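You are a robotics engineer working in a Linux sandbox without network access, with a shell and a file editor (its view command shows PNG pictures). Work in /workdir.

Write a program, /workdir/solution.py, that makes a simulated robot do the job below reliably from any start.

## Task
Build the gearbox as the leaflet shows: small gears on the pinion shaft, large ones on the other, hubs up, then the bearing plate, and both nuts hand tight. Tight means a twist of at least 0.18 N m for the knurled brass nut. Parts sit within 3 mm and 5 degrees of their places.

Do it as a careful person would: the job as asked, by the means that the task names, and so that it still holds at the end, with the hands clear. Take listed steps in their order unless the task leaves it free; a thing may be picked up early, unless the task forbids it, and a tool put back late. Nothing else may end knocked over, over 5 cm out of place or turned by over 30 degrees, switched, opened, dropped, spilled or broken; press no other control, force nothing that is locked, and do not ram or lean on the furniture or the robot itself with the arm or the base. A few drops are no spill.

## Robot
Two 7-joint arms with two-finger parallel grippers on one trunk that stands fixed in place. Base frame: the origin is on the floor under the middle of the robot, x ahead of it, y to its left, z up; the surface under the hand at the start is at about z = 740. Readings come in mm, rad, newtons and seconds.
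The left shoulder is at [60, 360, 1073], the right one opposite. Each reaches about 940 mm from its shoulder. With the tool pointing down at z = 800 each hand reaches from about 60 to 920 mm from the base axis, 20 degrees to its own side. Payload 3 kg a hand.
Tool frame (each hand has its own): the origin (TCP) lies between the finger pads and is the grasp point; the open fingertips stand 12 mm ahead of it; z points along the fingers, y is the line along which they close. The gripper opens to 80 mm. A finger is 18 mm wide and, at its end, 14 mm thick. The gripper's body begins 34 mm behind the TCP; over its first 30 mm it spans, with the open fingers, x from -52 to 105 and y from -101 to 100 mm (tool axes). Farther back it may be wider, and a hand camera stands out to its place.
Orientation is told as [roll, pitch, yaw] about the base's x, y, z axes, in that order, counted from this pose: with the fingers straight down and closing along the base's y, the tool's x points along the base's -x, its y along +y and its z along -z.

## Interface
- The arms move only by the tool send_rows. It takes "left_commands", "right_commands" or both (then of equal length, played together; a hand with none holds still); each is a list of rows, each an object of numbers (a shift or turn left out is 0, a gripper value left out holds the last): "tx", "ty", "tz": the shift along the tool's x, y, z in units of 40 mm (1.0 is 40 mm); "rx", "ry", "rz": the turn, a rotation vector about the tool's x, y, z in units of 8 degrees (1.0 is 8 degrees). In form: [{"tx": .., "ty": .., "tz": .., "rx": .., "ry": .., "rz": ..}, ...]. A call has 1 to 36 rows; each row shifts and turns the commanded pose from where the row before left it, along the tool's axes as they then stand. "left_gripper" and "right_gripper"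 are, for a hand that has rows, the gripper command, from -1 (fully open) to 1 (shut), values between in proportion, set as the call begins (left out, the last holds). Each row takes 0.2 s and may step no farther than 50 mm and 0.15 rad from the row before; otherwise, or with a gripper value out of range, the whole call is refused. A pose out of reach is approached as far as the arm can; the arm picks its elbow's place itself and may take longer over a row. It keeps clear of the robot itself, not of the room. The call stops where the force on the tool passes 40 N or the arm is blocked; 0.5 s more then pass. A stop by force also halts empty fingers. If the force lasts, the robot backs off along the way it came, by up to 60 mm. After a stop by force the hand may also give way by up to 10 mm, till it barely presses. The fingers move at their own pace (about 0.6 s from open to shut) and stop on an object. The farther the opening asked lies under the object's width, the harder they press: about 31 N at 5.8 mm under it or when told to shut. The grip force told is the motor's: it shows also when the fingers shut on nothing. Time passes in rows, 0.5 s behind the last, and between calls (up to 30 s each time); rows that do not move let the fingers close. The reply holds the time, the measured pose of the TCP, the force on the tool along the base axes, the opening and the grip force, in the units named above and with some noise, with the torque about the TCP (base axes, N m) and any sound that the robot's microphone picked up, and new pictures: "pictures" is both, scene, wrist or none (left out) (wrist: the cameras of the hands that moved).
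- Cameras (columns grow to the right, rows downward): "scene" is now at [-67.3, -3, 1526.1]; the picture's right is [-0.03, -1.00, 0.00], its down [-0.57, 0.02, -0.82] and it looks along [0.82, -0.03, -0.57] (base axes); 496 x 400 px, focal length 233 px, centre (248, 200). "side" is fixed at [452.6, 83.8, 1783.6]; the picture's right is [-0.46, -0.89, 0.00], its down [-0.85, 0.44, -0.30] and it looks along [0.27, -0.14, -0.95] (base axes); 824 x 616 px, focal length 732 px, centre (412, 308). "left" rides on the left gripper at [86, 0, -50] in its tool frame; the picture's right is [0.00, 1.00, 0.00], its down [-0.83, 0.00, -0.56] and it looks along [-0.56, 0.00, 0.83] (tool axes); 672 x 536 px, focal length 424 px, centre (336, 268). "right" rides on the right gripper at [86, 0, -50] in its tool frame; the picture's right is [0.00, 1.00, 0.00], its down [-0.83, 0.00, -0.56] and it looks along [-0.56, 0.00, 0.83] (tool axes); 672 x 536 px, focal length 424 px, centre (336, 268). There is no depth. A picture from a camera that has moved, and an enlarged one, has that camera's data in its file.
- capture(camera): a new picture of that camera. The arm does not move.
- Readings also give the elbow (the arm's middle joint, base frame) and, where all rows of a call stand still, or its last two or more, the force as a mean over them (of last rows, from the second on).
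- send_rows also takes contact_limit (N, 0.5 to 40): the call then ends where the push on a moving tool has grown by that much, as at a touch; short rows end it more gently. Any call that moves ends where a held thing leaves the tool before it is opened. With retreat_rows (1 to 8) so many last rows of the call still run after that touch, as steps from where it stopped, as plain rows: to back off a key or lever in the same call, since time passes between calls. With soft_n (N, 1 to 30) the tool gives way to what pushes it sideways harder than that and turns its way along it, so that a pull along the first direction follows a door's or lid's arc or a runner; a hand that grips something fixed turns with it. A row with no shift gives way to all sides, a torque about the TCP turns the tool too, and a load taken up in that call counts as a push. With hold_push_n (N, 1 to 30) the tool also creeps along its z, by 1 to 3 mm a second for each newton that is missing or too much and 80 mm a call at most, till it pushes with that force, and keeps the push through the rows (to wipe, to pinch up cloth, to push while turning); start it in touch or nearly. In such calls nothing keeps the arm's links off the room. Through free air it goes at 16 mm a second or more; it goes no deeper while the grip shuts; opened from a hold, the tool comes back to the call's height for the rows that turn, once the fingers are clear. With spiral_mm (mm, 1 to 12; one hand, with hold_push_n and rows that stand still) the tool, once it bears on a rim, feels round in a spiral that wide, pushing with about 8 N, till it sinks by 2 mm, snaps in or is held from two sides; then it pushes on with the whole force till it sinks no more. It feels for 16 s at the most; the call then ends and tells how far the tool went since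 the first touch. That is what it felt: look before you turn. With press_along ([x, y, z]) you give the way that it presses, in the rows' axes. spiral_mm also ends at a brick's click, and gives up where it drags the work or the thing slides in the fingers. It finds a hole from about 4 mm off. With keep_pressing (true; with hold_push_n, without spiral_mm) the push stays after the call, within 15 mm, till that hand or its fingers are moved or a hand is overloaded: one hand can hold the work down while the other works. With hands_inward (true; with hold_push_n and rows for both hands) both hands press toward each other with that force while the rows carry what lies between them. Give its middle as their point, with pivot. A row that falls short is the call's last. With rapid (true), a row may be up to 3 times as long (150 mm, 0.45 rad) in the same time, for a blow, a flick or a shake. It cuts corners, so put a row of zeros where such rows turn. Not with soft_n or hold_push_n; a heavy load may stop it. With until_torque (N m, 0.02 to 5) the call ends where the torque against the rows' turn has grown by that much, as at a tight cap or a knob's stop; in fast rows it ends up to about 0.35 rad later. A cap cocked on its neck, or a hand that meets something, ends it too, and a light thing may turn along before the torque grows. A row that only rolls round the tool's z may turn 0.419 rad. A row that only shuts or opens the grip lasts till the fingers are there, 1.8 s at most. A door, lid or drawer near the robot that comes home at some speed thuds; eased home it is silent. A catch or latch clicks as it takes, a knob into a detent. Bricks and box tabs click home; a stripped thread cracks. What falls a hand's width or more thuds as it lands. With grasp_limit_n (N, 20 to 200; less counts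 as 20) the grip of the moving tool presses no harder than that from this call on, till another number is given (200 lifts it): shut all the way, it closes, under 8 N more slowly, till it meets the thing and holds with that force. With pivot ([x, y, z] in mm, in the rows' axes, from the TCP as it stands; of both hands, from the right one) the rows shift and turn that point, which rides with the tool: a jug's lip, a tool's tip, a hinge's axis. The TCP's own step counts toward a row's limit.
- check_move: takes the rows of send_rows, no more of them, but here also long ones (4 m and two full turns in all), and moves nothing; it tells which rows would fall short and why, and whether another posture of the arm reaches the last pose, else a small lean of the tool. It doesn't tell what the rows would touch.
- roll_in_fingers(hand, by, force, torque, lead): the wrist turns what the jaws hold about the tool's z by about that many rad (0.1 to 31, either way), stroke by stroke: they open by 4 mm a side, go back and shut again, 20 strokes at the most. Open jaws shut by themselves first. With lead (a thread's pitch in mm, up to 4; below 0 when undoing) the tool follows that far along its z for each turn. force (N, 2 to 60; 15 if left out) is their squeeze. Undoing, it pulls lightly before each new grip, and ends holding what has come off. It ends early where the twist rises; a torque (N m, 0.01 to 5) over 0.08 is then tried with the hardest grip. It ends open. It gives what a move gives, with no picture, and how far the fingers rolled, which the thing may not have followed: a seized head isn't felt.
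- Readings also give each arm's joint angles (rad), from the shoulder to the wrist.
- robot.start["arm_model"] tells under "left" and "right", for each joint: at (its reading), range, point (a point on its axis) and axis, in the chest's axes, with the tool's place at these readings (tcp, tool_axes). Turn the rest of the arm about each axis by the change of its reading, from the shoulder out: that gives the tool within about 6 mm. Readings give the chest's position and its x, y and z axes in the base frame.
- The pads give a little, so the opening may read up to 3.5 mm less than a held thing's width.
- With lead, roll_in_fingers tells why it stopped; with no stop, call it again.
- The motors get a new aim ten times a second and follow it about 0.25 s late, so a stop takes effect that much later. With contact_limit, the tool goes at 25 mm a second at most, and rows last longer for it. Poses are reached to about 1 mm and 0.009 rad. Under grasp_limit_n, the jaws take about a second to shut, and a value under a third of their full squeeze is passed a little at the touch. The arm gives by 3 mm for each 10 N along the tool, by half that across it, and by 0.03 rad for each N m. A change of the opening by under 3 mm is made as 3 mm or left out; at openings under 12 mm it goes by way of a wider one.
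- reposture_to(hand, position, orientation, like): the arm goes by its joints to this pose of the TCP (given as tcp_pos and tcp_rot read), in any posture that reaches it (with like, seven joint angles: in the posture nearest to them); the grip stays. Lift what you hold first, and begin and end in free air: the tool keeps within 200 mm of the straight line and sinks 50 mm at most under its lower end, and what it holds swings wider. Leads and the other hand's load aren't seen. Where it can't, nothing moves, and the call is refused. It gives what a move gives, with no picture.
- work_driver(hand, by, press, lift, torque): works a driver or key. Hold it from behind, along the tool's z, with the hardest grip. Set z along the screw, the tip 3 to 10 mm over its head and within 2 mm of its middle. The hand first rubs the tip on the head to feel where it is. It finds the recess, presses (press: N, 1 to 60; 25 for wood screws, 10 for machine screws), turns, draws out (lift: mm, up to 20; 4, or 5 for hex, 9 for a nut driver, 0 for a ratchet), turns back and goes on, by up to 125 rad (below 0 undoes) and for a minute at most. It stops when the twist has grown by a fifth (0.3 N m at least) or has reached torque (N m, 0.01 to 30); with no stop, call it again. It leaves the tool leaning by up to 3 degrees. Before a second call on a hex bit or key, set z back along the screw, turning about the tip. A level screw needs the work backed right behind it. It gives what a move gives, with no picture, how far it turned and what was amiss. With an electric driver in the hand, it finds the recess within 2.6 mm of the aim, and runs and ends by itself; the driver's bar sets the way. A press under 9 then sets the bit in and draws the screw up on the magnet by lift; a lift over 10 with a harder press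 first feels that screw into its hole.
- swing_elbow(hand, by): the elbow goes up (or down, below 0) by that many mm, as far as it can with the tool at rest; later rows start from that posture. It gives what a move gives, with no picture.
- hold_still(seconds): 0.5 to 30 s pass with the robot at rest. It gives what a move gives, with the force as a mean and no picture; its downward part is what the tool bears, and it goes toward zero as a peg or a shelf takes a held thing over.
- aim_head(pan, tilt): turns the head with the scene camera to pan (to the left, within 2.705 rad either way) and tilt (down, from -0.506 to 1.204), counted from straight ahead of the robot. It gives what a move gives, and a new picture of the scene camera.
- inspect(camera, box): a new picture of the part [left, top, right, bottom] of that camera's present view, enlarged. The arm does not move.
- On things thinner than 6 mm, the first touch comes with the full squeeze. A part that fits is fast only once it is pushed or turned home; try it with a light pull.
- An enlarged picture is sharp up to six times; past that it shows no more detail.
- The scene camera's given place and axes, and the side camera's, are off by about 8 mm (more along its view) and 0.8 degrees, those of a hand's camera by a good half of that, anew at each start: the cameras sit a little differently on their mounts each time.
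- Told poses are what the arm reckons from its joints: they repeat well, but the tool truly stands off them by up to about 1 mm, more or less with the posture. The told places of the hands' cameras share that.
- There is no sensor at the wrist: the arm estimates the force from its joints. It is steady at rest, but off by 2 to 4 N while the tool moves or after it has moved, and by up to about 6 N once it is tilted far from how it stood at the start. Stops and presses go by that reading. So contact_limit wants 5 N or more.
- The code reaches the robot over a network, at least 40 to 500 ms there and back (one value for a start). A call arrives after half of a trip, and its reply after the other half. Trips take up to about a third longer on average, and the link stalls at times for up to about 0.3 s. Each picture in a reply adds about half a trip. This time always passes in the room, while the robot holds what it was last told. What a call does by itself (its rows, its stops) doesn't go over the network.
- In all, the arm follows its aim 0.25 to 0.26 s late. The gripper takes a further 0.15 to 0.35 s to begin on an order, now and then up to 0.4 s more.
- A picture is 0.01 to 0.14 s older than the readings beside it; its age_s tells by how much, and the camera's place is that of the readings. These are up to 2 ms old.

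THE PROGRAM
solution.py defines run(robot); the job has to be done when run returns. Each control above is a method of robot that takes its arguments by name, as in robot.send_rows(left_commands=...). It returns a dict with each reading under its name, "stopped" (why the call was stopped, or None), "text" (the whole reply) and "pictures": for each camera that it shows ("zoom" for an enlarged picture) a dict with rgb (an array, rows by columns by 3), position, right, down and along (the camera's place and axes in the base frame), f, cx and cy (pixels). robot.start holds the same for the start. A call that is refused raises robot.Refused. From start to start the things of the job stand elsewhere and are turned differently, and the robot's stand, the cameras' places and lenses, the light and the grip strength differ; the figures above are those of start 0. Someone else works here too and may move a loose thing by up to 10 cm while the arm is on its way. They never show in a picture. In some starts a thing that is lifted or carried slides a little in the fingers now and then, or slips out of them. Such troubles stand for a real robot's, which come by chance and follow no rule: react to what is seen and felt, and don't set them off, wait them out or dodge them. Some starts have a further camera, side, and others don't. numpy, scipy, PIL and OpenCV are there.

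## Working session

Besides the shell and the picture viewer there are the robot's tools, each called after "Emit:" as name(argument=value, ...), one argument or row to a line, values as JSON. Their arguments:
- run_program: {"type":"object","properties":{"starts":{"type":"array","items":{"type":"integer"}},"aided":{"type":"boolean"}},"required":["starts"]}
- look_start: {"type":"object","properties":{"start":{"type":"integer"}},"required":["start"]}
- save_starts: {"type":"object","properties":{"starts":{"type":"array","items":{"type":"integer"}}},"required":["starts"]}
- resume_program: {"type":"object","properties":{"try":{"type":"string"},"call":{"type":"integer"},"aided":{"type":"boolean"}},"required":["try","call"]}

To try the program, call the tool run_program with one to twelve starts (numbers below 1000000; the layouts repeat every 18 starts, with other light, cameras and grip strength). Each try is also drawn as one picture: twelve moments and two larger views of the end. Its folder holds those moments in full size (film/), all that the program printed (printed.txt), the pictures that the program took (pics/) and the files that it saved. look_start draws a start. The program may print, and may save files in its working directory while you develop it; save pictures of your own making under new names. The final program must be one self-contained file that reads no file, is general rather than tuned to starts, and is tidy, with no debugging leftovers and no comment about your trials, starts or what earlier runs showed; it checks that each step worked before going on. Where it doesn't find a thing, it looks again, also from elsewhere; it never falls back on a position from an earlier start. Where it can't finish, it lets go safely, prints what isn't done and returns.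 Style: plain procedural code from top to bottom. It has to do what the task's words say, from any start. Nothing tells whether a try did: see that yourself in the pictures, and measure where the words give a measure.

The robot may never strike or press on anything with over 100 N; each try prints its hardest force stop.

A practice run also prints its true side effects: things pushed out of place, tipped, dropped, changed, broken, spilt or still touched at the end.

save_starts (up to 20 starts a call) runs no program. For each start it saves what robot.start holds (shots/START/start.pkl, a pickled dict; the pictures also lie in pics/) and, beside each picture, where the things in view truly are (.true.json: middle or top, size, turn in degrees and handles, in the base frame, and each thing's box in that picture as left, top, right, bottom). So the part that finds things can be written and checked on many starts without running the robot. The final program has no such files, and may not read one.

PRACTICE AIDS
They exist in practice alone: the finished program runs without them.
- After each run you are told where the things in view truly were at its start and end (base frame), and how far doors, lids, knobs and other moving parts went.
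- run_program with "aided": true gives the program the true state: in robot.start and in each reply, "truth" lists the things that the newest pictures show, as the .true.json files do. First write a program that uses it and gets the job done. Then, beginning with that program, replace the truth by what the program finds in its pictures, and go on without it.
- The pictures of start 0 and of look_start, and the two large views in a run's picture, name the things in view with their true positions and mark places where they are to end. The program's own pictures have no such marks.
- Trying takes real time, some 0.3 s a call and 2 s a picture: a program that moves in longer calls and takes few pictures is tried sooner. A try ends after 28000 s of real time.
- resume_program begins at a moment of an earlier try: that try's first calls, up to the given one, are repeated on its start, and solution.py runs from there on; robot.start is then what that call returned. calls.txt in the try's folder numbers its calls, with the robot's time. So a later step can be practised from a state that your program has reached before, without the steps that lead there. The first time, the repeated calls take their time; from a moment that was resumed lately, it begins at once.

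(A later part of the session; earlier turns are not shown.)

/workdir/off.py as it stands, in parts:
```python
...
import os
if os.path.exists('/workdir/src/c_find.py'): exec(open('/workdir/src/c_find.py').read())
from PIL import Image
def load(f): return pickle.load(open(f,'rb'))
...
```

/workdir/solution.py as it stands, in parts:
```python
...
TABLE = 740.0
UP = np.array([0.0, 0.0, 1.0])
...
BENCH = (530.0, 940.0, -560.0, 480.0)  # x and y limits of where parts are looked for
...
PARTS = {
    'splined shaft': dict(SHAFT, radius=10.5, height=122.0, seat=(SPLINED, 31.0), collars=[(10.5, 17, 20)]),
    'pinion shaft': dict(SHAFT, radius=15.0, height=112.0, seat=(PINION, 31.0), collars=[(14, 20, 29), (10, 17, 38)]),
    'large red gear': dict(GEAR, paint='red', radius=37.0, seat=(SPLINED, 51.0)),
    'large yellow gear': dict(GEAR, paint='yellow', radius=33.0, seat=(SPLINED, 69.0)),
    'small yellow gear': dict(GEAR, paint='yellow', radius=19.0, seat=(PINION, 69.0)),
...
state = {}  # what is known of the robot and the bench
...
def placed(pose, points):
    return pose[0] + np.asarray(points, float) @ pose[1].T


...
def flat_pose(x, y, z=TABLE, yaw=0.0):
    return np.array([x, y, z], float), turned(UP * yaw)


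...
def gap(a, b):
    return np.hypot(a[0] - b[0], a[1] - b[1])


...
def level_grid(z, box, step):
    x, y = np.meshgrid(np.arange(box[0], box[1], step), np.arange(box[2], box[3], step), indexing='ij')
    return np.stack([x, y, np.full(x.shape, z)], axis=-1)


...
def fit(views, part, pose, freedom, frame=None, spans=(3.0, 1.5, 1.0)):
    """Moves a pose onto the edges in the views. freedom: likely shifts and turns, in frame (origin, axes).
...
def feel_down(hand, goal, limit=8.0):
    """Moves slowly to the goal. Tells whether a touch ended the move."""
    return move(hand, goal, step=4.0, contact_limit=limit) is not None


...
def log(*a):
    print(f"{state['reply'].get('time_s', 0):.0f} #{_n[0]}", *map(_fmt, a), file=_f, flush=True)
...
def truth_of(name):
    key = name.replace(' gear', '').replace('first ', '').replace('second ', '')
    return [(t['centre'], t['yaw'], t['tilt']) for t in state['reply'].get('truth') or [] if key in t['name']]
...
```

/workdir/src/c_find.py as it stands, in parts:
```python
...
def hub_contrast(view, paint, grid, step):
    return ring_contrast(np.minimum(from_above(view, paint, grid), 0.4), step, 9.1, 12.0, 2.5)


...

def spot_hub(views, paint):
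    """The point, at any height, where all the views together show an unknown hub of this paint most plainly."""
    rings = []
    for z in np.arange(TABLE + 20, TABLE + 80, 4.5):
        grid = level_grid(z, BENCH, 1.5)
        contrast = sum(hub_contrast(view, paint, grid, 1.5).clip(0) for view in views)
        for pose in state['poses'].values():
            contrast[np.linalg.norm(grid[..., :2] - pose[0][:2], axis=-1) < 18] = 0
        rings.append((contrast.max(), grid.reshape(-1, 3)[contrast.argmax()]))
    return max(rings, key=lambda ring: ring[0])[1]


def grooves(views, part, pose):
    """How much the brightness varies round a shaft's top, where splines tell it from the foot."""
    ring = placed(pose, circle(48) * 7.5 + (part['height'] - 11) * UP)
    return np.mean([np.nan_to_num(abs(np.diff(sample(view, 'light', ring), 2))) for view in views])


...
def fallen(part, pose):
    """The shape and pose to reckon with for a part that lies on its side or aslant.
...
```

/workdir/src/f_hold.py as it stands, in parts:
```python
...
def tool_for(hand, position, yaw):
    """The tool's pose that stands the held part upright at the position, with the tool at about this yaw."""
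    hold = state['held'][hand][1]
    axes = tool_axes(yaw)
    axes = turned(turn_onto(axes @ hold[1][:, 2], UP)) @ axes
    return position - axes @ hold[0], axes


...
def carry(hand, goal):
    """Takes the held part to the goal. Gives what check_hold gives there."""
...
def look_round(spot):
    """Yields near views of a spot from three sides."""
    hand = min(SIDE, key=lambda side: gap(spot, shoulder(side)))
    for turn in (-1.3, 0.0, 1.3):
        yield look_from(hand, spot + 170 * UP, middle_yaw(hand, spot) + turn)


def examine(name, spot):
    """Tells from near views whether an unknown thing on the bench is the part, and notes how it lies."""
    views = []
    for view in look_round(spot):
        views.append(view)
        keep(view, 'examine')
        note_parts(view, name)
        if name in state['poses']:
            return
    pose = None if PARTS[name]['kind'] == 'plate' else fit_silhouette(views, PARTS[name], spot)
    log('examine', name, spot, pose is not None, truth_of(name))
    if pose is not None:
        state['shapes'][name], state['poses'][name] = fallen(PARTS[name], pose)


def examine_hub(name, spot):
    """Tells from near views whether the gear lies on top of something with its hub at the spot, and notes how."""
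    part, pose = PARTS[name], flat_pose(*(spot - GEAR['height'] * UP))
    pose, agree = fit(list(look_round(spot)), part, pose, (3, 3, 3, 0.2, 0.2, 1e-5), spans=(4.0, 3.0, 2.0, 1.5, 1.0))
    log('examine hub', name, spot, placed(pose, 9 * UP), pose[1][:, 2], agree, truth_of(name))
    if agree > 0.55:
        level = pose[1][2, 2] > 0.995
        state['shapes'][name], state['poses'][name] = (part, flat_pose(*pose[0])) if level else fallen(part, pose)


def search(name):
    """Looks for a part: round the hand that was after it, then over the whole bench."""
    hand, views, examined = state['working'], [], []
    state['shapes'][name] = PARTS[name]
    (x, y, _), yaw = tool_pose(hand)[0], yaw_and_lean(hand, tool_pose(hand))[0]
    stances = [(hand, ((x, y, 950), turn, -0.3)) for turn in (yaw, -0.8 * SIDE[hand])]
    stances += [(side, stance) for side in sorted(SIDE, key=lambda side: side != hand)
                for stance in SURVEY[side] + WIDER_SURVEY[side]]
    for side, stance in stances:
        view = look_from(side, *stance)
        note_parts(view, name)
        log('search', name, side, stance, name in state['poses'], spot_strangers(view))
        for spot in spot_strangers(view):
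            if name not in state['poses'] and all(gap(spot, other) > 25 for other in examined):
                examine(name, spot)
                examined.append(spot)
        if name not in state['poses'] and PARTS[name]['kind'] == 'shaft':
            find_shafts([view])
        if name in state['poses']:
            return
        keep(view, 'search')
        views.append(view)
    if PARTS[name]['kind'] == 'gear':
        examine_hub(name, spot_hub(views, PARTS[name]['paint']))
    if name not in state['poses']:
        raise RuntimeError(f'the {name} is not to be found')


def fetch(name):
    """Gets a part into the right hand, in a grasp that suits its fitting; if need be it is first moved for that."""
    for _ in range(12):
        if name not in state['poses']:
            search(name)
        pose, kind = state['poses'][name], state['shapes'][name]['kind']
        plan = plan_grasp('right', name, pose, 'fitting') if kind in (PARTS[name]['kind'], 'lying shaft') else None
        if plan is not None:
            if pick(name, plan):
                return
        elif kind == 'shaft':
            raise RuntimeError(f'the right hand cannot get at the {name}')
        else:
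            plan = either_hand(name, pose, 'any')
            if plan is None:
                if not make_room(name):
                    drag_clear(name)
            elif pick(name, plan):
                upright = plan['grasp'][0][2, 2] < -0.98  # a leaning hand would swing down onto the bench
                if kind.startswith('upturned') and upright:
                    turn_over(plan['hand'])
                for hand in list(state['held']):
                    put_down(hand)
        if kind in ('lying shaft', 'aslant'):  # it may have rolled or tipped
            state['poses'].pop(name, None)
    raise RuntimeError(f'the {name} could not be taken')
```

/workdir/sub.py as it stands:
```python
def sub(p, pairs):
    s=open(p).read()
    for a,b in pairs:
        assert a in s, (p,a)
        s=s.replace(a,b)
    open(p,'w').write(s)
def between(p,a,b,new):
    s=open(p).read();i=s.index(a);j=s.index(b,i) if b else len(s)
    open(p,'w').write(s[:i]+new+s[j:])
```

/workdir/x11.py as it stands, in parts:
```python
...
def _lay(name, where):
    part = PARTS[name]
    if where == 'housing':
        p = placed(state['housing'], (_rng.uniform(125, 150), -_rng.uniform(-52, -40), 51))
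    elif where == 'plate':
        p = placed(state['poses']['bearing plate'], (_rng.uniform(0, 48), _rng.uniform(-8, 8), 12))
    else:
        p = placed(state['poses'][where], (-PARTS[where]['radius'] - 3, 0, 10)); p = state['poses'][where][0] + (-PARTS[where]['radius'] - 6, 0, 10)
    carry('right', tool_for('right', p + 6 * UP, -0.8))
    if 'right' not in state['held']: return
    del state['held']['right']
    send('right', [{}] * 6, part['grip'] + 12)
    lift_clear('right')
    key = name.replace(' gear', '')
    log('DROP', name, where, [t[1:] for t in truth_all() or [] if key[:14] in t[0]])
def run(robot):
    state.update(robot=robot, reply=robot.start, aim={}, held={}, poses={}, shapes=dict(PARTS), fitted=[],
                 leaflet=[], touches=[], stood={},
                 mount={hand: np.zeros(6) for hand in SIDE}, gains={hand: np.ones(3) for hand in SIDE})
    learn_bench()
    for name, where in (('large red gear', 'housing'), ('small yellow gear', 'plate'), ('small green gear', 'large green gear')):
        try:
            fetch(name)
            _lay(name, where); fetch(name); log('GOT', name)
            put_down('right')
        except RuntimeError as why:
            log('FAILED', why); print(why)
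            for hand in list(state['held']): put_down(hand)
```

```bash
cd /workdir && awk '$1>=153' runs/068_start3/log.txt | cut -c1-170 | head -24; echo; awk '$1>=344' runs/068_start9/log.txt | grep -v -E " search | silhouette" | cut -c1-170 | head -36; echo;  awk '$1>=326' runs/068_start0/log.txt | grep -v -E " search | silhouette" | cut -c1-150 | head -14
```

```text
153 #93 DROP small green gear large green gear (((690.0 -264.0 755.0) 18))
155 #95 search small green gear right ((692.2 -263.5 950) -0.796 -0.300) True ()
155 #95 come down right small green gear [683.7 -265.4 763.0] (0.035 [0.000 -0.000 0.000]) room 6.37 (42.5 -4)
162 #97   sight small green gear gear [689.1 -264.3 740.0] 0.423
162 #97   again 70 None
165 #100 search small green gear right ((683.1 -265.4 950) 0.036 -0.300) True ()
165 #100 come down right small green gear [687.2 -264.6 765.3] (0.036 [0.011 -0.300 0.000]) room 7.11 (42.5 0)
171 #102   sight small green gear gear [690.1 -264.4 740.0] 0.308
171 #102   again 70 None
175 #105 search small green gear right ((686.1 -264.5 950) 0.031 -0.300) True ()
175 #105 come down right small green gear [687.2 -264.5 765.3] (0.036 [0.011 -0.300 0.000]) room 7.11 (42.5 0)
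181 #107   sight small green gear gear [690.3 -264.5 740.0] 0.295
181 #107   again 70 None
185 #110 search small green gear right ((687.9 -263.2 950) 0.033 -0.300) True ()
185 #110 come down right small green gear [687.2 -264.6 765.3] (0.036 [0.011 -0.300 0.000]) room 7.11 (42.5 0)
191 #112   sight small green gear gear [690.1 -264.2 740.0] 0.346
191 #112   again 70 None
195 #115 search small green gear right ((687.7 -264.6 950) 0.033 -0.300) True ()
195 #115 come down right small green gear [687.0 -264.7 765.3] (0.036 [0.011 -0.300 0.000]) room 7.11 (42.5 0)
201 #117   sight small green gear gear [690.4 -264.7 740.0] 0.321
201 #117   again 70 None
204 #120 search small green gear right ((687.1 -264.2 950) 0.035 -0.300) True ()
204 #120 come down right small green gear [687.2 -264.3 765.3] (0.037 [0.011 -0.300 0.000]) room 7.11 (42.5 0)
210 #122   sight small green gear gear [690.2 -264.7 740.0] 0.333

344 #162 DROP small yellow gear plate (((593.0 -71.0 761.0) 0))
360 #170 come down right small yellow gear [597.9 -71.0 763.0] (0.778 [0.000 -0.000 0.000]) room 16.44 (42.5 0)
365 #172   sight small yellow gear gear [594.6 -69.6 740.0] 0.218
365 #172   again 70 None
379 #181 come down right small yellow gear [597.8 -71.0 763.0] (0.779 [0.000 -0.000 0.000]) room 16.56 (42.5 0)
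384 #183   sight small yellow gear gear [594.6 -69.4 740.0] 0.269
384 #183   again 70 None
398 #192 come down right small yellow gear [597.9 -71.0 763.0] (0.778 [0.000 -0.000 0.000]) room 16.43 (42.5 0)
402 #194   sight small yellow gear gear [594.2 -69.2 740.0] 0.295
402 #194   again 70 None
406 #197 come down right small yellow gear [594.8 -68.2 763.0] (0.785 [0.000 -0.000 0.000]) room 18.67 (42.5 0)
409 #199   sight small yellow gear gear [593.8 -68.8 740.0] 0.282
409 #199   again 70 None
425 #208 examine small yellow gear [601.9 -106.0 750.0] False (((593.0 -71.0 761.0) 11.00 0))
442 #214 examine small yellow gear [582.1 -14.62 750.0] False (((593.0 -71.0 761.0) 11.00 0))
504 #242 come down right small yellow gear [597.0 -79.0 763.0] (0.767 [0.000 -0.000 0.000]) room 19.94 (42.5 0)
508 #244   sight small yellow gear gear [595.7 -84.6 740.0] 0.128
508 #244   again 70 None
522 #253 come down right small yellow gear [598.0 -70.7 763.0] (0.779 [0.000 -0.000 0.000]) room 16.24 (42.5 0)
526 #255   sight small yellow gear gear [595.0 -69.8 740.0] 0.205
526 #255   again 70 None
543 #264 examine small yellow gear [602.1 -106.3 750.0] False (((593.0 -71.0 761.0) 11.00 0))
559 #270 examine small yellow gear [582.4 -13.94 750.0] False (((593.0 -71.0 761.0) 11.00 0))
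595 #286 come down right small yellow gear [592.1 -63.7 763.0] (0.793 [0.000 -0.000 0.000]) room 20.4 (42.5 0)
599 #288   sight small yellow gear gear [593.6 -68.1 740.0] 0.321
599 #288   again 70 None
615 #297 examine small yellow gear [601.7 -105.7 750.0] False (((593.0 -71.0 761.0) 11.00 0))
632 #303 examine small yellow gear [582.4 -14.59 750.0] False (((593.0 -71.0 761.0) 11.00 0))
667 #319 come down right small yellow gear [592.3 -63.5 763.0] (0.794 [0.000 -0.000 0.000]) room 20.1 (42.5 0)
671 #321   sight small yellow gear gear [593.4 -68.0 740.0] 0.295
671 #321   again 70 None
685 #330 come down right small yellow gear [598.1 -71.0 763.0] (0.778 [0.000 -0.000 0.000]) room 16.28 (42.5 0)
690 #332   sight small yellow gear gear [595.0 -69.7 740.0] 0.218
690 #332   again 70 None
706 #341 examine small yellow gear [601.5 -105.5 750.0] False (((593.0 -71.0 761.0) 11.00 0))
722 #347 examine small yellow gear [582.0 -13.94 750.0] False (((593.0 -71.0 761.0) 11.00 0))

326 #150 DROP small yellow gear plate (((622.0 -59.0 761.0) 0))
329 #152 come down right small yellow gear [624.0 -62.1 763.0] (0.471 [0.000 -0.000 0.000]) room 15.12 (42.5 0)
334 #154   sight small yellow gear gear [623.6 -59.4 740.0] 0.256
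334 #154   again 70 None
395 #185 come down right small yellow gear [626.2 -66.8 763.0] (0.463 [0.000 -0.000 0.000]) room 15.69 (42.5 0)
399 #187   sight small yellow gear gear [627.8 -61.7 740.0] 0.115
399 #187   again 70 None
461 #218 come down right small yellow gear [626.4 -66.5 763.0] (0.463 [0.000 -0.000 0.000]) room 15.38 (42.5 0)
466 #220   sight small yellow gear gear [626.9 -62.7 740.0] 0.115
466 #220   again 70 None
529 #251 come down right small yellow gear [626.1 -66.7 763.0] (0.463 [0.000 -0.000 0.000]) room 15.70 (42.5 0)
533 #253   sight small yellow gear gear [629.4 -64.7 740.0] 0.154
533 #253   again 70 None
593 #284 come down right small yellow gear [626.4 -66.6 763.0] (0.463 [0.000 -0.000 0.000]) room 15.43 (42.5 0)
```

```bash
cd /workdir && python - <<'E'
from sub import *
between('src/c_find.py','def spot_hub(','def grooves(views','''def spot_hub(views, name, box):
    """The point, at any height, where all the views together show the gear's painted hub most plainly."""
    paint, rings = PARTS[name]['paint'], []
    twins = [other for other in state['poses'] if other != name and PARTS[other].get('paint') == paint]
    for z in np.arange(TABLE + 18, TABLE + 80, 4.5):
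        grid = level_grid(z, box, 1.5)
        contrast = sum(hub_contrast(view, paint, grid, 1.5).clip(0) for view in views)
        for twin in twins:
            contrast[np.linalg.norm(grid[..., :2] - state['poses'][twin][0][:2], axis=-1) < PARTS[twin]['radius']] = 0
        rings.append((contrast.max(), grid.reshape(-1, 3)[contrast.argmax()]))
    return max(rings, key=lambda ring: ring[0])[1]


''')
between('src/f_hold.py','def examine_hub(','def search(name)','''def examine_hub(name, spot):
    """Tells from near views whether the gear lies hub up on something near the spot, and notes how."""
    part, views = PARTS[name], list(look_round(spot))
    hub = spot_hub(views, name, (spot[0] - 40, spot[0] + 40, spot[1] - 40, spot[1] + 40))
    pose, agree = fit(views, part, flat_pose(*(hub - part['height'] * UP)), (3, 3, 3, 0.2, 0.2, 1e-5),
                      spans=(4.0, 3.0, 2.0, 1.5, 1.0))
    log('examine hub', name, spot, hub, placed(pose, 9 * UP), pose[1][:, 2], agree, truth_of(name))
    if agree > 0.7:
        level = pose[1][2, 2] > 0.995
        state['shapes'][name], state['poses'][name] = (part, flat_pose(*pose[0])) if level else fallen(part, pose)


''')
sub('src/f_hold.py',[("examine_hub(name, spot_hub(views, PARTS[name]['paint']))","examine_hub(name, spot_hub(views, name, BENCH))"),
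('''    for _ in range(12):
        if name not in state['poses']:
            search(name)
''','''    pose = None
    for _ in range(12):
        if name not in state['poses']:
            search(name)
            found = state['poses'][name][0]
            if state['shapes'][name]['kind'] == 'gear' and pose is not None and gap(found, pose[0]) < 15:
                examine_hub(name, found + 18 * UP)  # it is where it could not be taken, so it may not lie flat
''')])
sub('x11.py',[("p = placed(state['poses'][where], (-PARTS[where]['radius'] - 3, 0, 10)); p = state['poses'][where][0] + (-PARTS[where]['radius'] - 6, 0, 10)","p = state['poses'][where][0] + (-PARTS[where]['radius'] - 6, 0, 10)"),
("carry('right', tool_for('right', p + 6 * UP, -0.8))","carry('right', tool_for('right', p + 40 * UP, 0.0)); feel_down('right', tool_for('right', p + 3 * UP, 0.0))"),
("(('large red gear', 'housing'), ('small yellow gear', 'plate'), ('small green gear', 'large green gear'))","(('small yellow gear', 'plate'), ('small green gear', 'large green gear'), ('large red gear', 'plate'))")])
E
sh mk.sh x11.py; python -c "import ast;ast.parse(open('solution.py').read())"
```

```text
(no output)
```

Emit:
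run_program(
  starts=[0,3,9],
  aided=true,
)

```text
start 0: the program ran to its end; ended at 422 s after 218 calls; force stops 0; side effects: none; picture: runs/069_start0/film.png
truly, at the start (base frame, mm): pinion shaft middle [855.0, -272.0, 804.0], turned -106.0 degrees; splined shaft middle [836.0, -339.0, 809.0], turned -106.0 degrees; large red marked gear middle [610.0, -265.0, 749.0], turned -63.0 degrees; large yellow marked gear middle [729.0, 220.0, 749.0], turned -114.0 degrees; small yellow marked gear middle [588.0, -374.0, 749.0], turned 106.0 degrees; large green marked gear middle [729.0, -214.0, 749.0], turned -147.0 degrees; small green marked gear middle [599.0, 206.0, 749.0], turned 134.0 degrees; large blue marked gear middle [717.0, -313.0, 749.0], turned -157.0 degrees; small blue marked gear middle [602.0, 299.0, 749.0], turned 171.0 degrees; bearing plate middle [629.0, -44.0, 746.0], turned -85.0 degrees; knurled brass nut middle [606.0, 116.0, 747.0], turned -13.0 degrees; knurled brass nut middle [895.0, 175.0, 747.0], turned -5.0 degrees
truly, at the end (base frame, mm): pinion shaft middle [855.0, -272.0, 804.0], turned -106.0 degrees; splined shaft middle [836.0, -339.0, 809.0], turned -106.0 degrees; large red marked gear middle [570.0, 190.0, 749.0], turned -112.0 degrees; large yellow marked gear middle [729.0, 220.0, 749.0], turned -114.0 degrees; small yellow marked gear middle [570.0, -100.0, 749.0], turned 68.0 degrees; large green marked gear middle [729.0, -214.0, 749.0], turned -147.0 degrees; small green marked gear middle [580.0, -180.0, 749.0], turned 89.0 degrees; large blue marked gear middle [717.0, -313.0, 749.0], turned -157.0 degrees; small blue marked gear middle [602.0, 299.0, 749.0], turned 171.0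 degrees; bearing plate middle [629.0, -44.0, 746.0], turned -85.0 degrees; knurled brass nut middle [606.0, 116.0, 747.0], turned -13.0 degrees; knurled brass nut middle [895.0, 175.0, 747.0], turned -5.0 degrees

start 3: the program ran to its end; ended at 995 s after 450 calls; force stops 1, the hardest at 40 N; side effects: none; picture: runs/069_start3/film.png
truly, at the start (base frame, mm): pinion shaft middle [848.0, -287.0, 804.0], turned -105.0 degrees; splined shaft middle [830.0, -354.0, 809.0], turned -105.0 degrees; large red marked gear middle [617.0, -287.0, 749.0], turned -60.0 degrees; large yellow marked gear middle [728.0, 180.0, 749.0], turned -128.0 degrees; small yellow marked gear middle [622.0, -428.0, 749.0], turned 104.0 degrees; large green marked gear middle [728.0, -263.0, 749.0], turned -121.0 degrees; small green marked gear middle [594.0, 200.0, 749.0], turned 121.0 degrees; large blue marked gear middle [698.0, -392.0, 749.0], turned 177.0 degrees; small blue marked gear middle [624.0, 312.0, 749.0], turned 120.0 degrees; bearing plate middle [589.0, -43.0, 746.0], turned -80.0 degrees; knurled brass nut middle [625.0, 102.0, 747.0], turned -19.0 degrees; knurled brass nut middle [706.0, 267.0, 747.0], turned 18.0 degrees
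truly, at the end (base frame, mm): pinion shaft middle [848.0, -287.0, 804.0], turned -105.0 degrees; splined shaft middle [830.0, -354.0, 809.0], turned -105.0 degrees; large red marked gear middle [570.0, 171.0, 749.0], turned -112.0 degrees; large yellow marked gear middle [728.0, 180.0, 749.0], turned -128.0 degrees; small yellow marked gear middle [570.0, 70.0, 749.0], turned 70.0 degrees; large green marked gear middle [728.0, -263.0, 749.0], turned -121.0 degrees; small green marked gear middle [600.0, -200.0, 749.0], turned 68.0 degrees; large blue marked gear middle [698.0, -392.0, 749.0], turned 177.0 degrees; small blue marked gear middle [624.0, 312.0, 749.0], turned 120.0 degrees; bearing plate middle [589.0, -43.0, 746.0], turned -80.0 degrees; knurled brass nut middle [625.0, 102.0, 747.0], turned -19.0 degrees; knurled brass nut middle [706.0, 267.0, 747.0], turned 18.0 degrees

start 9: the program ran to its end; ended at 445 s after 228 calls; force stops 0; side effects: none; picture: runs/069_start9/film.png
truly, at the start (base frame, mm): pinion shaft middle [842.0, -288.0, 804.0], turned -88.0 degrees; splined shaft middle [845.0, -358.0, 809.0], turned -88.0 degrees; large red marked gear middle [609.0, -250.0, 749.0], turned -81.0 degrees; large yellow marked gear middle [690.0, 167.0, 749.0], turned -79.0 degrees; small yellow marked gear middle [635.0, -360.0, 749.0], turned 101.0 degrees; large green marked gear middle [737.0, -238.0, 749.0], turned -157.0 degrees; small green marked gear middle [573.0, 165.0, 749.0], turned 125.0 degrees; large blue marked gear middle [746.0, -359.0, 749.0], turned -163.0 degrees; small blue marked gear middle [641.0, 259.0, 749.0], turned 159.0 degrees; bearing plate middle [591.0, -54.0, 746.0], turned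 -78.0 degrees; knurled brass nut middle [596.0, 73.0, 747.0], turned -28.0 degrees; knurled brass nut middle [831.0, 201.0, 747.0], turned -6.0 degrees
truly, at the end (base frame, mm): pinion shaft middle [842.0, -288.0, 804.0], turned -88.0 degrees; splined shaft middle [845.0, -358.0, 809.0], turned -88.0 degrees; large red marked gear middle [590.0, -240.0, 749.0], turned -128.0 degrees; large yellow marked gear middle [690.0, 167.0, 749.0], turned -79.0 degrees; small yellow marked gear middle [680.0, -301.0, 749.0], turned 56.0 degrees; large green marked gear middle [737.0, -238.0, 749.0], turned -157.0 degrees; small green marked gear middle [570.0, -330.0, 749.0], turned 80.0 degrees; large blue marked gear middle [746.0, -359.0, 749.0], turned -163.0 degrees; small blue marked gear middle [641.0, 259.0, 749.0], turned 159.0 degrees; bearing plate middle [591.0, -54.0, 746.0], turned -78.0 degrees; knurled brass nut middle [596.0, 73.0, 747.0], turned -28.0 degrees; knurled brass nut middle [831.0, 201.0, 747.0], turned -6.0 degrees; shaft block middle [844.0, -323.0, 752.0], turned -88.0 degrees
```

```bash
cd /workdir && for i in 0 3 9; do echo == $i; grep -h -E "DROP|examine hub|FAILED|GOT|drag|make room|touch" runs/069_start$i/log.txt | cut -c1-220; done
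```

```text
== 0
95 #53 DROP small yellow gear plate (((622.0 -46.0 761.0) 0))
102 #57 drag small yellow gear [-45.0 0.000 0.000]
158 #72 examine hub small yellow gear [625.9 -37.8 758.0] [621.9 -46.3 771.5] [621.5 -46.7 760.8] [0.001 0.037 0.999] 0.957 (((622.0 -46.0 761.0) 69.0 0))
173 #80 GOT small yellow gear
203 #99 DROP small green gear large green gear (((691.0 -214.0 755.0) 18))
226 #112 examine hub small green gear [688.9 -214.0 758.0] [687.9 -213.5 762.5] [690.8 -213.8 754.8] [-0.312 0.004 0.950] 0.880 (((691.0 -214.0 755.0) 88.0 18))
263 #133 GOT small green gear
291 #152 DROP large red gear plate (((627.0 -42.0 761.0) 0))
306 #160 drag large red gear None
395 #201 examine hub large red gear [631.5 -34.2 758.0] [627.5 -42.7 771.5] [626.8 -42.7 761.0] [0.004 -0.002 1.000] 0.993 (((627.0 -42.0 761.0) -112.0 0))
409 #209 GOT large red gear
== 3
89 #53 DROP small yellow gear plate (((590.0 -46.0 761.0) 0))
122 #71 drag small yellow gear [70.0 0.000 0.000]
234 #115 drag small yellow gear [70.0 0.000 0.000]
346 #159 drag small yellow gear [70.0 0.000 0.000]
457 #203 drag small yellow gear [70.0 0.000 0.000]
570 #247 drag small yellow gear [70.0 0.000 0.000]
681 #291 drag small yellow gear [70.0 0.000 0.000]
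756 #314 examine hub small yellow gear [592.7 -50.9 758.0] [590.2 -45.9 771.5] [590.4 -46.3 761.1] [0.002 0.019 1.000] 0.991 (((590.0 -46.0 761.0) 66.0 0))
770 #322 GOT small yellow gear
809 #349 DROP small green gear large green gear (((689.0 -263.0 755.0) 18))
831 #362 examine hub small green gear [687.7 -263.9 758.0] [686.7 -263.4 762.5] [689.5 -263.8 754.7] [-0.308 0.003 0.951] 0.970 (((689.0 -263.0 755.0) 68.0 18))
868 #383 GOT small green gear
894 #402 DROP large red gear plate (((595.0 -48.0 761.0) 0))
907 #410 drag large red gear [0.000 45.0 0.000]
925 #413   touch [596.3 -47.1 782.9] (-1.70 -0.300 1.000)
988 #445 GOT large red gear
== 9
92 #53 DROP small yellow gear plate (((587.0 -69.0 761.0) 0))
192 #97 examine hub small yellow gear [587.0 -68.0 771.5] [587.5 -69.0 771.5] [587.6 -68.7 761.3] [-0.002 0.026 1.000] 0.889 (((587.0 -69.0 761.0) 56.0 0))
207 #105 GOT small yellow gear
240 #124 DROP small green gear large green gear (((697.0 -238.0 755.0) 18))
264 #137 examine hub small green gear [695.9 -237.9 758.0] [694.9 -237.4 762.5] [697.5 -238.0 754.8] [-0.312 0.005 0.950] 1.000 (((697.0 -238.0 755.0) 81.0 18))
289 #152   touch [620.0 -340.3 873.6] (-0.400 0.100 -1.10)
298 #155   touch [617.2 -340.4 881.0] (-0.600 -0.300 -0.300)
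299 #156 drag small green gear [-41.6 17.22 0.000]
331 #161   dragged [-40.6 17.62 -2.54] None
345 #170 GOT small green gear
372 #189 DROP large red gear plate (((590.0 -62.0 761.0) 0))
438 #223 GOT large red gear
```

```bash
cd /workdir && grep -B3 -A2 STOP runs/069_start3/log.txt | cut -c1-260; echo; awk '$1>=264 && $1<=345' runs/069_start9/log.txt | cut -c1-200; echo; awk '$1>=89 && $1<=240' runs/069_start3/log.txt | grep -v -E " search | silhouette"| cut -c1-170
```

```text
264 #137 examine hub small green gear [695.9 -237.9 758.0] [694.9 -237.4 762.5] [697.5 -238.0 754.8] [-0.312 0.005 0.950] 1.000 (((697.0 -238.0 755.0) 81.0 18))
264 #137 come down right small green gear [698.7 -238.0 758.2] (3.13 [-0.010 -0.600 0.000]) room 4.00 (53.0 0)
277 #143   hold small green gear [-6.37 0.068 14.05] (TRUE (([-3.48 0.042 1.38] 18)))
277 #143 put down small green gear [620.0 -340.0 740.0] 3.13
280 #145   hold small green gear [-6.37 0.068 14.05] (TRUE (([-3.92 -0.344 1.98] 0)))
286 #150 search small green gear right ((622.2 -341.1 950) 3.12 -0.300) True ()
286 #150 come down right small green gear [619.3 -339.2 763.0] (0.823 [0.000 -0.000 0.000]) room 19.50 (42.5 0)
289 #152   sight small green gear gear [619.5 -339.2 740.0] 1.000
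289 #152   touch [620.0 -340.3 873.6] (-0.400 0.100 -1.10)
289 #152   again 70 fell short
290 #153 come down right small green gear [621.9 -342.8 764.3] (-0.978 [0.124 0.084 -0.000]) room 4.01 (42.5 4)
298 #155   sight small green gear gear [619.4 -339.2 740.0] 1.000
298 #155   touch [617.2 -340.4 881.0] (-0.600 -0.300 -0.300)
298 #155   again 70 fell short
299 #156 drag small green gear [-41.6 17.22 0.000]
299 #156 come down right small green gear [613.4 -337.5 773.3] (-0.278 [-0.164 -0.577 0.000]) room 5.34 (0.000 -5)
321 #158   sight small green gear gear [619.9 -339.6 740.0] 1.000
331 #161   dragged [-40.6 17.62 -2.54] None
332 #162 come down right small green gear [578.8 -321.6 763.0] (0.759 [0.000 -0.000 0.000]) room 24.7 (42.5 0)
335 #164   sight small green gear gear [578.2 -321.7 740.0] 1.000
339 #166   sight small green gear gear [578.0 -321.8 740.0] 1.000
345 #170   hold small green gear [0.268 -0.018 21.7] was [0.268 -0.039 21.8] 1.000 25.5 (TRUE (([1.30 -0.073 13.10] 0)))
345 #170 GOT small green gear
345 #170 put down small green gear [570.0 -330.0 740.0] 0.759

89 #53 DROP small yellow gear plate (((590.0 -46.0 761.0) 0))
122 #71 drag small yellow gear [70.0 0.000 0.000]
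155 #72 come down left small yellow gear [589.9 -38.5 770.0] (-0.030 [0.000 -0.000 0.000]) room 6.00 (0.000 0)
160 #74   sight small yellow gear gear [592.6 -43.6 740.0] 0.205
160 #74   again 70 None
198 #94 come down right small yellow gear [588.2 -55.4 763.0] (0.809 [0.000 -0.000 0.000]) room 23.4 (42.5 0)
202 #96   sight small yellow gear gear [586.6 -56.9 740.0] 0.077
202 #96   again 70 None
234 #115 drag small yellow gear [70.0 0.000 0.000]
```

```bash
cd /workdir && sed -n '136,160p' runs/069_start9/joints.txt | awk '{s=""; for(i=1;i<=18;i++) s=s" "$i; print s, $NF}' | cut -c1-170; grep -n -i "passed its limit" runs/069_start3/joints.txt | cut -c1-20,200-420; python - <<'E'
import pickle
d=pickle.load(open('shots/0/start.pkl','rb'))
print([j['range'] for j in d['arm_model']['right']['joints']] if 'joints' in d['arm_model']['right'] else d['arm_model']['right'])
E
```

```text
 138 send_rows [699.1 -237.5 828.4] [-0.004 0.599 3.12] [0.424 0.675 -0.407 1.91 -1.55 -0.147 -1.35] [306.9 -284.2 1272.0] None
 139 send_rows [698.3 -238.0 780.5] [-0.004 0.599 3.12] [0.225 0.761 -0.164 1.78 -2.00 -0.030 -0.981] [333.0 -311.0 1246.2] None
 140 send_rows [698.8 -237.9 758.1] [-0.004 0.599 3.12] [0.171 0.810 -0.093 1.75 -2.08 0.012 -0.925] [343.0 -318.8 1231.9] None
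 141 send_rows [698.7 -237.8 758.1] [-0.004 0.599 3.12] [0.171 0.810 -0.094 1.75 -2.08 0.010 -0.927] [342.0 -318.9 1232.1] None
 142 send_rows [698.0 -238.3 782.7] [-0.004 0.597 3.12] [0.230 0.754 -0.171 1.79 -1.98 -0.033 -0.995] [331.9 -310.2 1247.0] None
 143 send_rows [698.1 -238.0 783.1] [-0.004 0.599 3.12] [0.230 0.754 -0.169 1.79 -1.98 -0.033 -0.995] [331.9 -311.0 1248.1] None
 144 send_rows [622.3 -340.1 782.1] [0.000 0.284 3.12] [0.436 0.834 -0.618 1.78 -2.18 -0.522 -0.756] [333.0 -284.8 1235.0] None
 145 send_rows [622.2 -340.4 782.0] [0.000 0.284 3.12] [0.435 0.833 -0.616 1.78 -2.18 -0.520 -0.757] [333.0 -285.9 1236.1] None
 146 send_rows [622.5 -339.8 755.2] [0.000 0.283 3.13] [0.391 0.873 -0.564 1.77 -2.14 -0.478 -0.799] [342.0 -292.0 1223.0] None
 147 send_rows [622.6 -339.8 755.4] [0.000 0.285 3.12] [0.391 0.873 -0.564 1.77 -2.14 -0.478 -0.799] [342.0 -292.0 1223.0] None
 148 send_rows [622.2 -341.1 815.2] [0.000 0.285 3.12] [0.468 0.780 -0.654 1.78 -2.26 -0.567 -0.679] [322.2 -283.9 1252.0] None
 149 send_rows [621.7 -340.6 875.6] [-0.003 0.288 3.12] [0.243 0.604 -0.297 1.71 -2.85 -0.574 -0.187] [302.9 -324.8 1288.0] None
 150 send_rows [621.7 -340.3 875.2] [-0.003 0.288 3.12] [0.243 0.606 -0.297 1.71 -2.85 -0.576 -0.187] [302.9 -324.8 1288.0] None
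 151 send_rows [620.0 -340.3 873.6] [-0.042 0.283 2.99] [0.241 0.604 -0.293 1.72 -2.85 -0.572 -0.059] [302.9 -324.8 1288.0] None
 152 send_rows [620.0 -340.3 873.6] [-0.042 0.283 2.99] [0.241 0.604 -0.293 1.72 -2.85 -0.572 -0.059] [302.9 -324.8 1288.0] None
 153 send_rows [618.9 -340.3 882.6] [-0.043 0.291 2.99] [0.248 0.581 -0.300 1.73 -2.85 -0.572 -0.058] [298.0 -325.0 1293.9] None
 154 send_rows [617.2 -340.8 881.3] [-0.101 0.276 2.79] [0.237 0.578 -0.290 1.74 -2.85 -0.569 0.129] [297.7 -327.0 1295.1] None
 155 send_rows [617.2 -340.4 881.0] [-0.101 0.276 2.79] [0.239 0.578 -0.290 1.74 -2.85 -0.569 0.129] [298.1 -326.3 1294.1] None
 156 send_rows [616.1 -340.5 889.5] [-0.103 0.283 2.79] [0.246 0.559 -0.297 1.75 -2.85 -0.571 0.129] [293.0 -327.1 1299.0] None
 157 send_rows [613.3 -337.1 844.4] [0.000 -0.597 -0.281] [-0.436 0.415 0.389 2.25 -1.96 0.262 2.05] [252.0 -415.0 1331.0] None
 158 send_rows [613.2 -337.6 843.4] [0.002 -0.595 -0.281] [-0.436 0.417 0.387 2.25 -1.96 0.257 2.05] [252.0 -415.0 1331.0] None
 159 send_rows [614.3 -337.9 795.0] [0.004 -0.602 -0.283] [-0.703 0.632 0.667 2.22 -2.13 0.456 2.08] [274.8 -475.9 1290.0] None
 160 send_rows [614.5 -337.6 775.5] [0.004 -0.602 -0.283] [-0.740 0.712 0.703 2.21 -2.18 0.513 2.08] [284.1 -491.9 1271.0] None
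 161 send_rows [573.5 -320.2 772.8] [0.002 -0.608 -0.279] [-0.911 0.761 0.883 2.35 -2.25 0.665 2.09] [267.0 -522.9 1266.1] None
 162 send_rows [572.7 -321.1 829.0] [0.004 -0.600 -0.283] [-1.10 0.695 1.09 2.42 -2.09 0.663 1.94] [230.1 -534.0 1290.9] None
410:413 send_rows [5944 -0.471] [69.0 233.9 1374.0] stopped in row 5 (right hand): the force on the tool passed its limit at 40 N (the readings are from after the stop); the commanded pose is now the measured one
{'at': [0.23859, -0.08412, 0.09058, 2.0635, 0.0082, 1.16169, 0.3262], 'range': [[-2.86234, 2.86234], [-1.72788, 1.72788], [-2.86234, 2.86234], [0.10472, 3.03687], [-2.86234, 2.86234], [-0.57596, 3.12414], [-3.64774, 2.07694]], 'point': [[60.0, -360.0, 0.0], [60.0, -360.0, 0.0], [34.2, -366.3, 314.9], [112.0, -339.7, 321.8], [476.7, -215.8, 244.8], [476.7, -215.8, 244.8], [560.1, -187.7, 137.8]], 'axis': [[0.0, 0.0, 1.0], [-0.2364, 0.9717, 0.0], [-0.0816, -0.0199, 0.9965], [-0.323, 0.9464, -0.0076], [0.8693, 0.2935, -0.3976], [-0.3199, 0.9474, -0.0001], [0.0002, -0.0001, -1.0]], 'slides': [False, False, False, False, False, False, False], 'tcp': [560.1, -187.7, 37.8], 'tool_axes': [[-1.0, 0.0005, -0.0002], [0.0005, 1.0, -0.0001], [0.0002, -0.0001, -1.0]]}
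```

```bash
cd /workdir && awk '$1>=894 && $1<=935' runs/069_start3/log.txt | cut -c1-200; sed -n '405,412p' runs/069_start3/joints.txt | awk '{s=""; for(i=1;i<=18;i++) s=s" "$i; print s}' | cut -c1-170; grep -l "fell short" runs/0[3-6]*/log.txt | tr '\n' ' '; echo; for r in runs/0[4-6]*/joints.txt; do awk -v r=$r '{gsub(/[][]/,""); if ($14<0.15 || $30<0.15) n++; } END {if (n) print r, n}' $r; done | head -40
```

```text
894 #402 DROP large red gear plate (((595.0 -48.0 761.0) 0))
896 #404 search large red gear right ((594.7 -48.3 950) 0.000 -0.300) False ([616.4 -44.8 750.0] [569.2 -44.4 750.0])
907 #410   silhouette [595.2 -48.4 750.5] [-0.155 -0.162 -0.975] 0.713 -0.876 0.466 ((-17145.6 0.167) (-17159.6 0.150))
907 #410 examine large red gear [616.4 -44.8 750.0] True (((595.0 -48.0 761.0) -112.0 0))
907 #410 drag large red gear [0.000 45.0 0.000]
907 #410 come down right large red gear [597.0 -46.5 774.2] (0.012 [0.000 -0.000 0.000]) room 10.19 (0.000 0)
925 #413   touch [596.3 -47.1 782.9] (-1.70 -0.300 1.000)
929 #416 search large red gear right ((596.3 -46.6 950) 0.012 -0.300) False ([616.3 -44.7 750.0] [569.5 -44.5 750.0])
 408 send_rows [616.5 -44.9 919.3] [-0.004 0.003 1.30] [0.040 0.510 0.525 1.85 -0.332 0.871 -0.576] [274.0 -310.0 1314.1]
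 409 send_rows [617.0 -45.2 919.6] [0.005 -0.003 2.61] [-0.164 0.595 0.764 1.83 -0.506 0.929 -1.78] [292.9 -340.9 1300.9]
 410 send_rows [616.6 -44.9 919.6] [0.005 -0.004 2.60] [-0.164 0.595 0.764 1.83 -0.504 0.929 -1.77] [292.9 -340.9 1300.9]
 411 send_rows [596.5 -46.6 844.2] [0.002 -0.002 0.010] [0.260 0.555 0.276 1.94 -0.232 0.675 0.668] [280.1 -277.9 1299.9]
 412 send_rows [596.8 -46.0 795.4] [0.002 -0.002 0.012] [0.288 0.654 0.243 1.92 -0.264 0.595 0.689] [299.8 -268.1 1274.9]
 413 send_rows [596.3 -47.1 782.9] [0.000 -0.002 0.012] [0.269 0.684 0.258 1.92 -0.300 0.578 0.712] [306.0 -270.0 1268.0]
 414 send_rows [596.3 -46.6 842.4] [0.000 -0.004 0.012] [0.243 0.560 0.297 1.94 -0.253 0.674 0.681] [282.0 -280.0 1299.0]
 415 send_rows [596.2 -46.0 950.1] [-0.001 0.300 0.016] [0.182 0.527 0.370 1.65 -0.040 1.26 0.531] [277.0 -290.2 1306.8]
runs/067_start2/log.txt runs/069_start9/log.txt 
runs/055_start10/joints.txt 6
runs/057_start11/joints.txt 6
runs/057_start8/joints.txt 13
runs/058_start0/joints.txt 15
runs/059_start0/joints.txt 5
runs/060_start116/joints.txt 12
runs/065_start0/joints.txt 5
runs/069_start9/joints.txt 19
```

```bash
cd /workdir && python - <<'E'
from sub import *
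sub('src/f_hold.py',[("pose is not None and gap(found, pose[0]) < 15:","pose is not None and gap(found, pose[0]) < 30:")])
E
python clean.py && cp solution.py cand_070.py && rm -rf src_070 && cp -r src src_070 && python -m pyflakes solution.py 2>&1 | head; sed -n '/^def look_round/,/^# ---.*fitting/p' solution.py; cat ev.sh
```

```text
1628 lines; longest 120
python3.13: No module named pyflakes
def look_round(spot):
    """Yields near views of a spot from three sides."""
    hand = min(SIDE, key=lambda side: gap(spot, shoulder(side)))
    for turn in (-1.3, 0.0, 1.3):
        yield look_from(hand, spot + 170 * UP, middle_yaw(hand, spot) + turn)


def examine(name, spot):
    """Tells from near views whether an unknown thing on the bench is the part, and notes how it lies."""
    views = []
    for view in look_round(spot):
        views.append(view)
        note_parts(view, name)
        if name in state['poses']:
            return
    pose = None if PARTS[name]['kind'] == 'plate' else fit_silhouette(views, PARTS[name], spot)
    if pose is not None:
        state['shapes'][name], state['poses'][name] = fallen(PARTS[name], pose)


def examine_hub(name, spot):
    """Tells from near views whether the gear lies hub up on something near the spot, and notes how."""
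    part, views = PARTS[name], list(look_round(spot))
    hub = spot_hub(views, name, (spot[0] - 40, spot[0] + 40, spot[1] - 40, spot[1] + 40))
    pose, agree = fit(views, part, flat_pose(*(hub - part['height'] * UP)), (3, 3, 3, 0.2, 0.2, 1e-5),
                      spans=(4.0, 3.0, 2.0, 1.5, 1.0))
    if agree > 0.7:
        level = pose[1][2, 2] > 0.995
        state['shapes'][name], state['poses'][name] = (part, flat_pose(*pose[0])) if level else fallen(part, pose)


def search(name):
    """Looks for a part: round the hand that was after it, then over the whole bench."""
    hand, views, examined = state['working'], [], []
    state['shapes'][name] = PARTS[name]
    (x, y, _), yaw = tool_pose(hand)[0], yaw_and_lean(hand, tool_pose(hand))[0]
    stances = [(hand, ((x, y, 950), turn, -0.3)) for turn in (yaw, -0.8 * SIDE[hand])]
    stances += [(side, stance) for side in sorted(SIDE, key=lambda side: side != hand)
                for stance in SURVEY[side] + WIDER_SURVEY[side]]
    for side, stance in stances:
        view = look_from(side, *stance)
        note_parts(view, name)
        for spot in spot_strangers(view):
            if name not in state['poses'] and all(gap(spot, other) > 25 for other in examined):
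                examine(name, spot)
                examined.append(spot)
        if name not in state['poses'] and PARTS[name]['kind'] == 'shaft':
            find_shafts([view])
        if name in state['poses']:
            return
        views.append(view)
    if PARTS[name]['kind'] == 'gear':
        examine_hub(name, spot_hub(views, name, BENCH))
    if name not in state['poses']:
        raise RuntimeError(f'the {name} is not to be found')


def fetch(name):
    """Gets a part into the right hand, in a grasp that suits its fitting; if need be it is first moved for that."""
    pose = None
    for _ in range(12):
        if name not in state['poses']:
            search(name)
            found = state['poses'][name][0]
            if state['shapes'][name]['kind'] == 'gear' and pose is not None and gap(found, pose[0]) < 30:
                examine_hub(name, found + 18 * UP)  # it is where it could not be taken, so it may not lie flat
        pose, kind = state['poses'][name], state['shapes'][name]['kind']
        plan = plan_grasp('right', name, pose, 'fitting') if kind in (PARTS[name]['kind'], 'lying shaft') else None
        if plan is not None:
            if pick(name, plan):
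                return
        elif kind == 'shaft':
            raise RuntimeError(f'the right hand cannot get at the {name}')
        else:
            plan = either_hand(name, pose, 'any')
            if plan is None:
                if not make_room(name):
                    drag_clear(name)
            elif pick(name, plan):
                upright = plan['grasp'][0][2, 2] < -0.98  # a leaning hand would swing down onto the bench
                if kind.startswith('upturned') and upright:
                    turn_over(plan['hand'])
                for hand in list(state['held']):
                    put_down(hand)
        if kind in ('lying shaft', 'aslant'):  # it may have rolled or tipped
            state['poses'].pop(name, None)
    raise RuntimeError(f'the {name} could not be taken')


# ---------------------------------------------------------------- fitting
#!/bin/sh
# notable events of a run
for f in runs/$1*/log.txt; do echo "== $f"; grep -E "STOP|LOST|FAILED|again|spiral|drag|width|search|SOUND|upset|turn over|stand up" $f | grep -v "torque asked" | cut -c1-${2:-170} | sed 's/; the commanded pose is now the measured one//; s/send_rows stopped in//' | head -${3:-14}; done
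```

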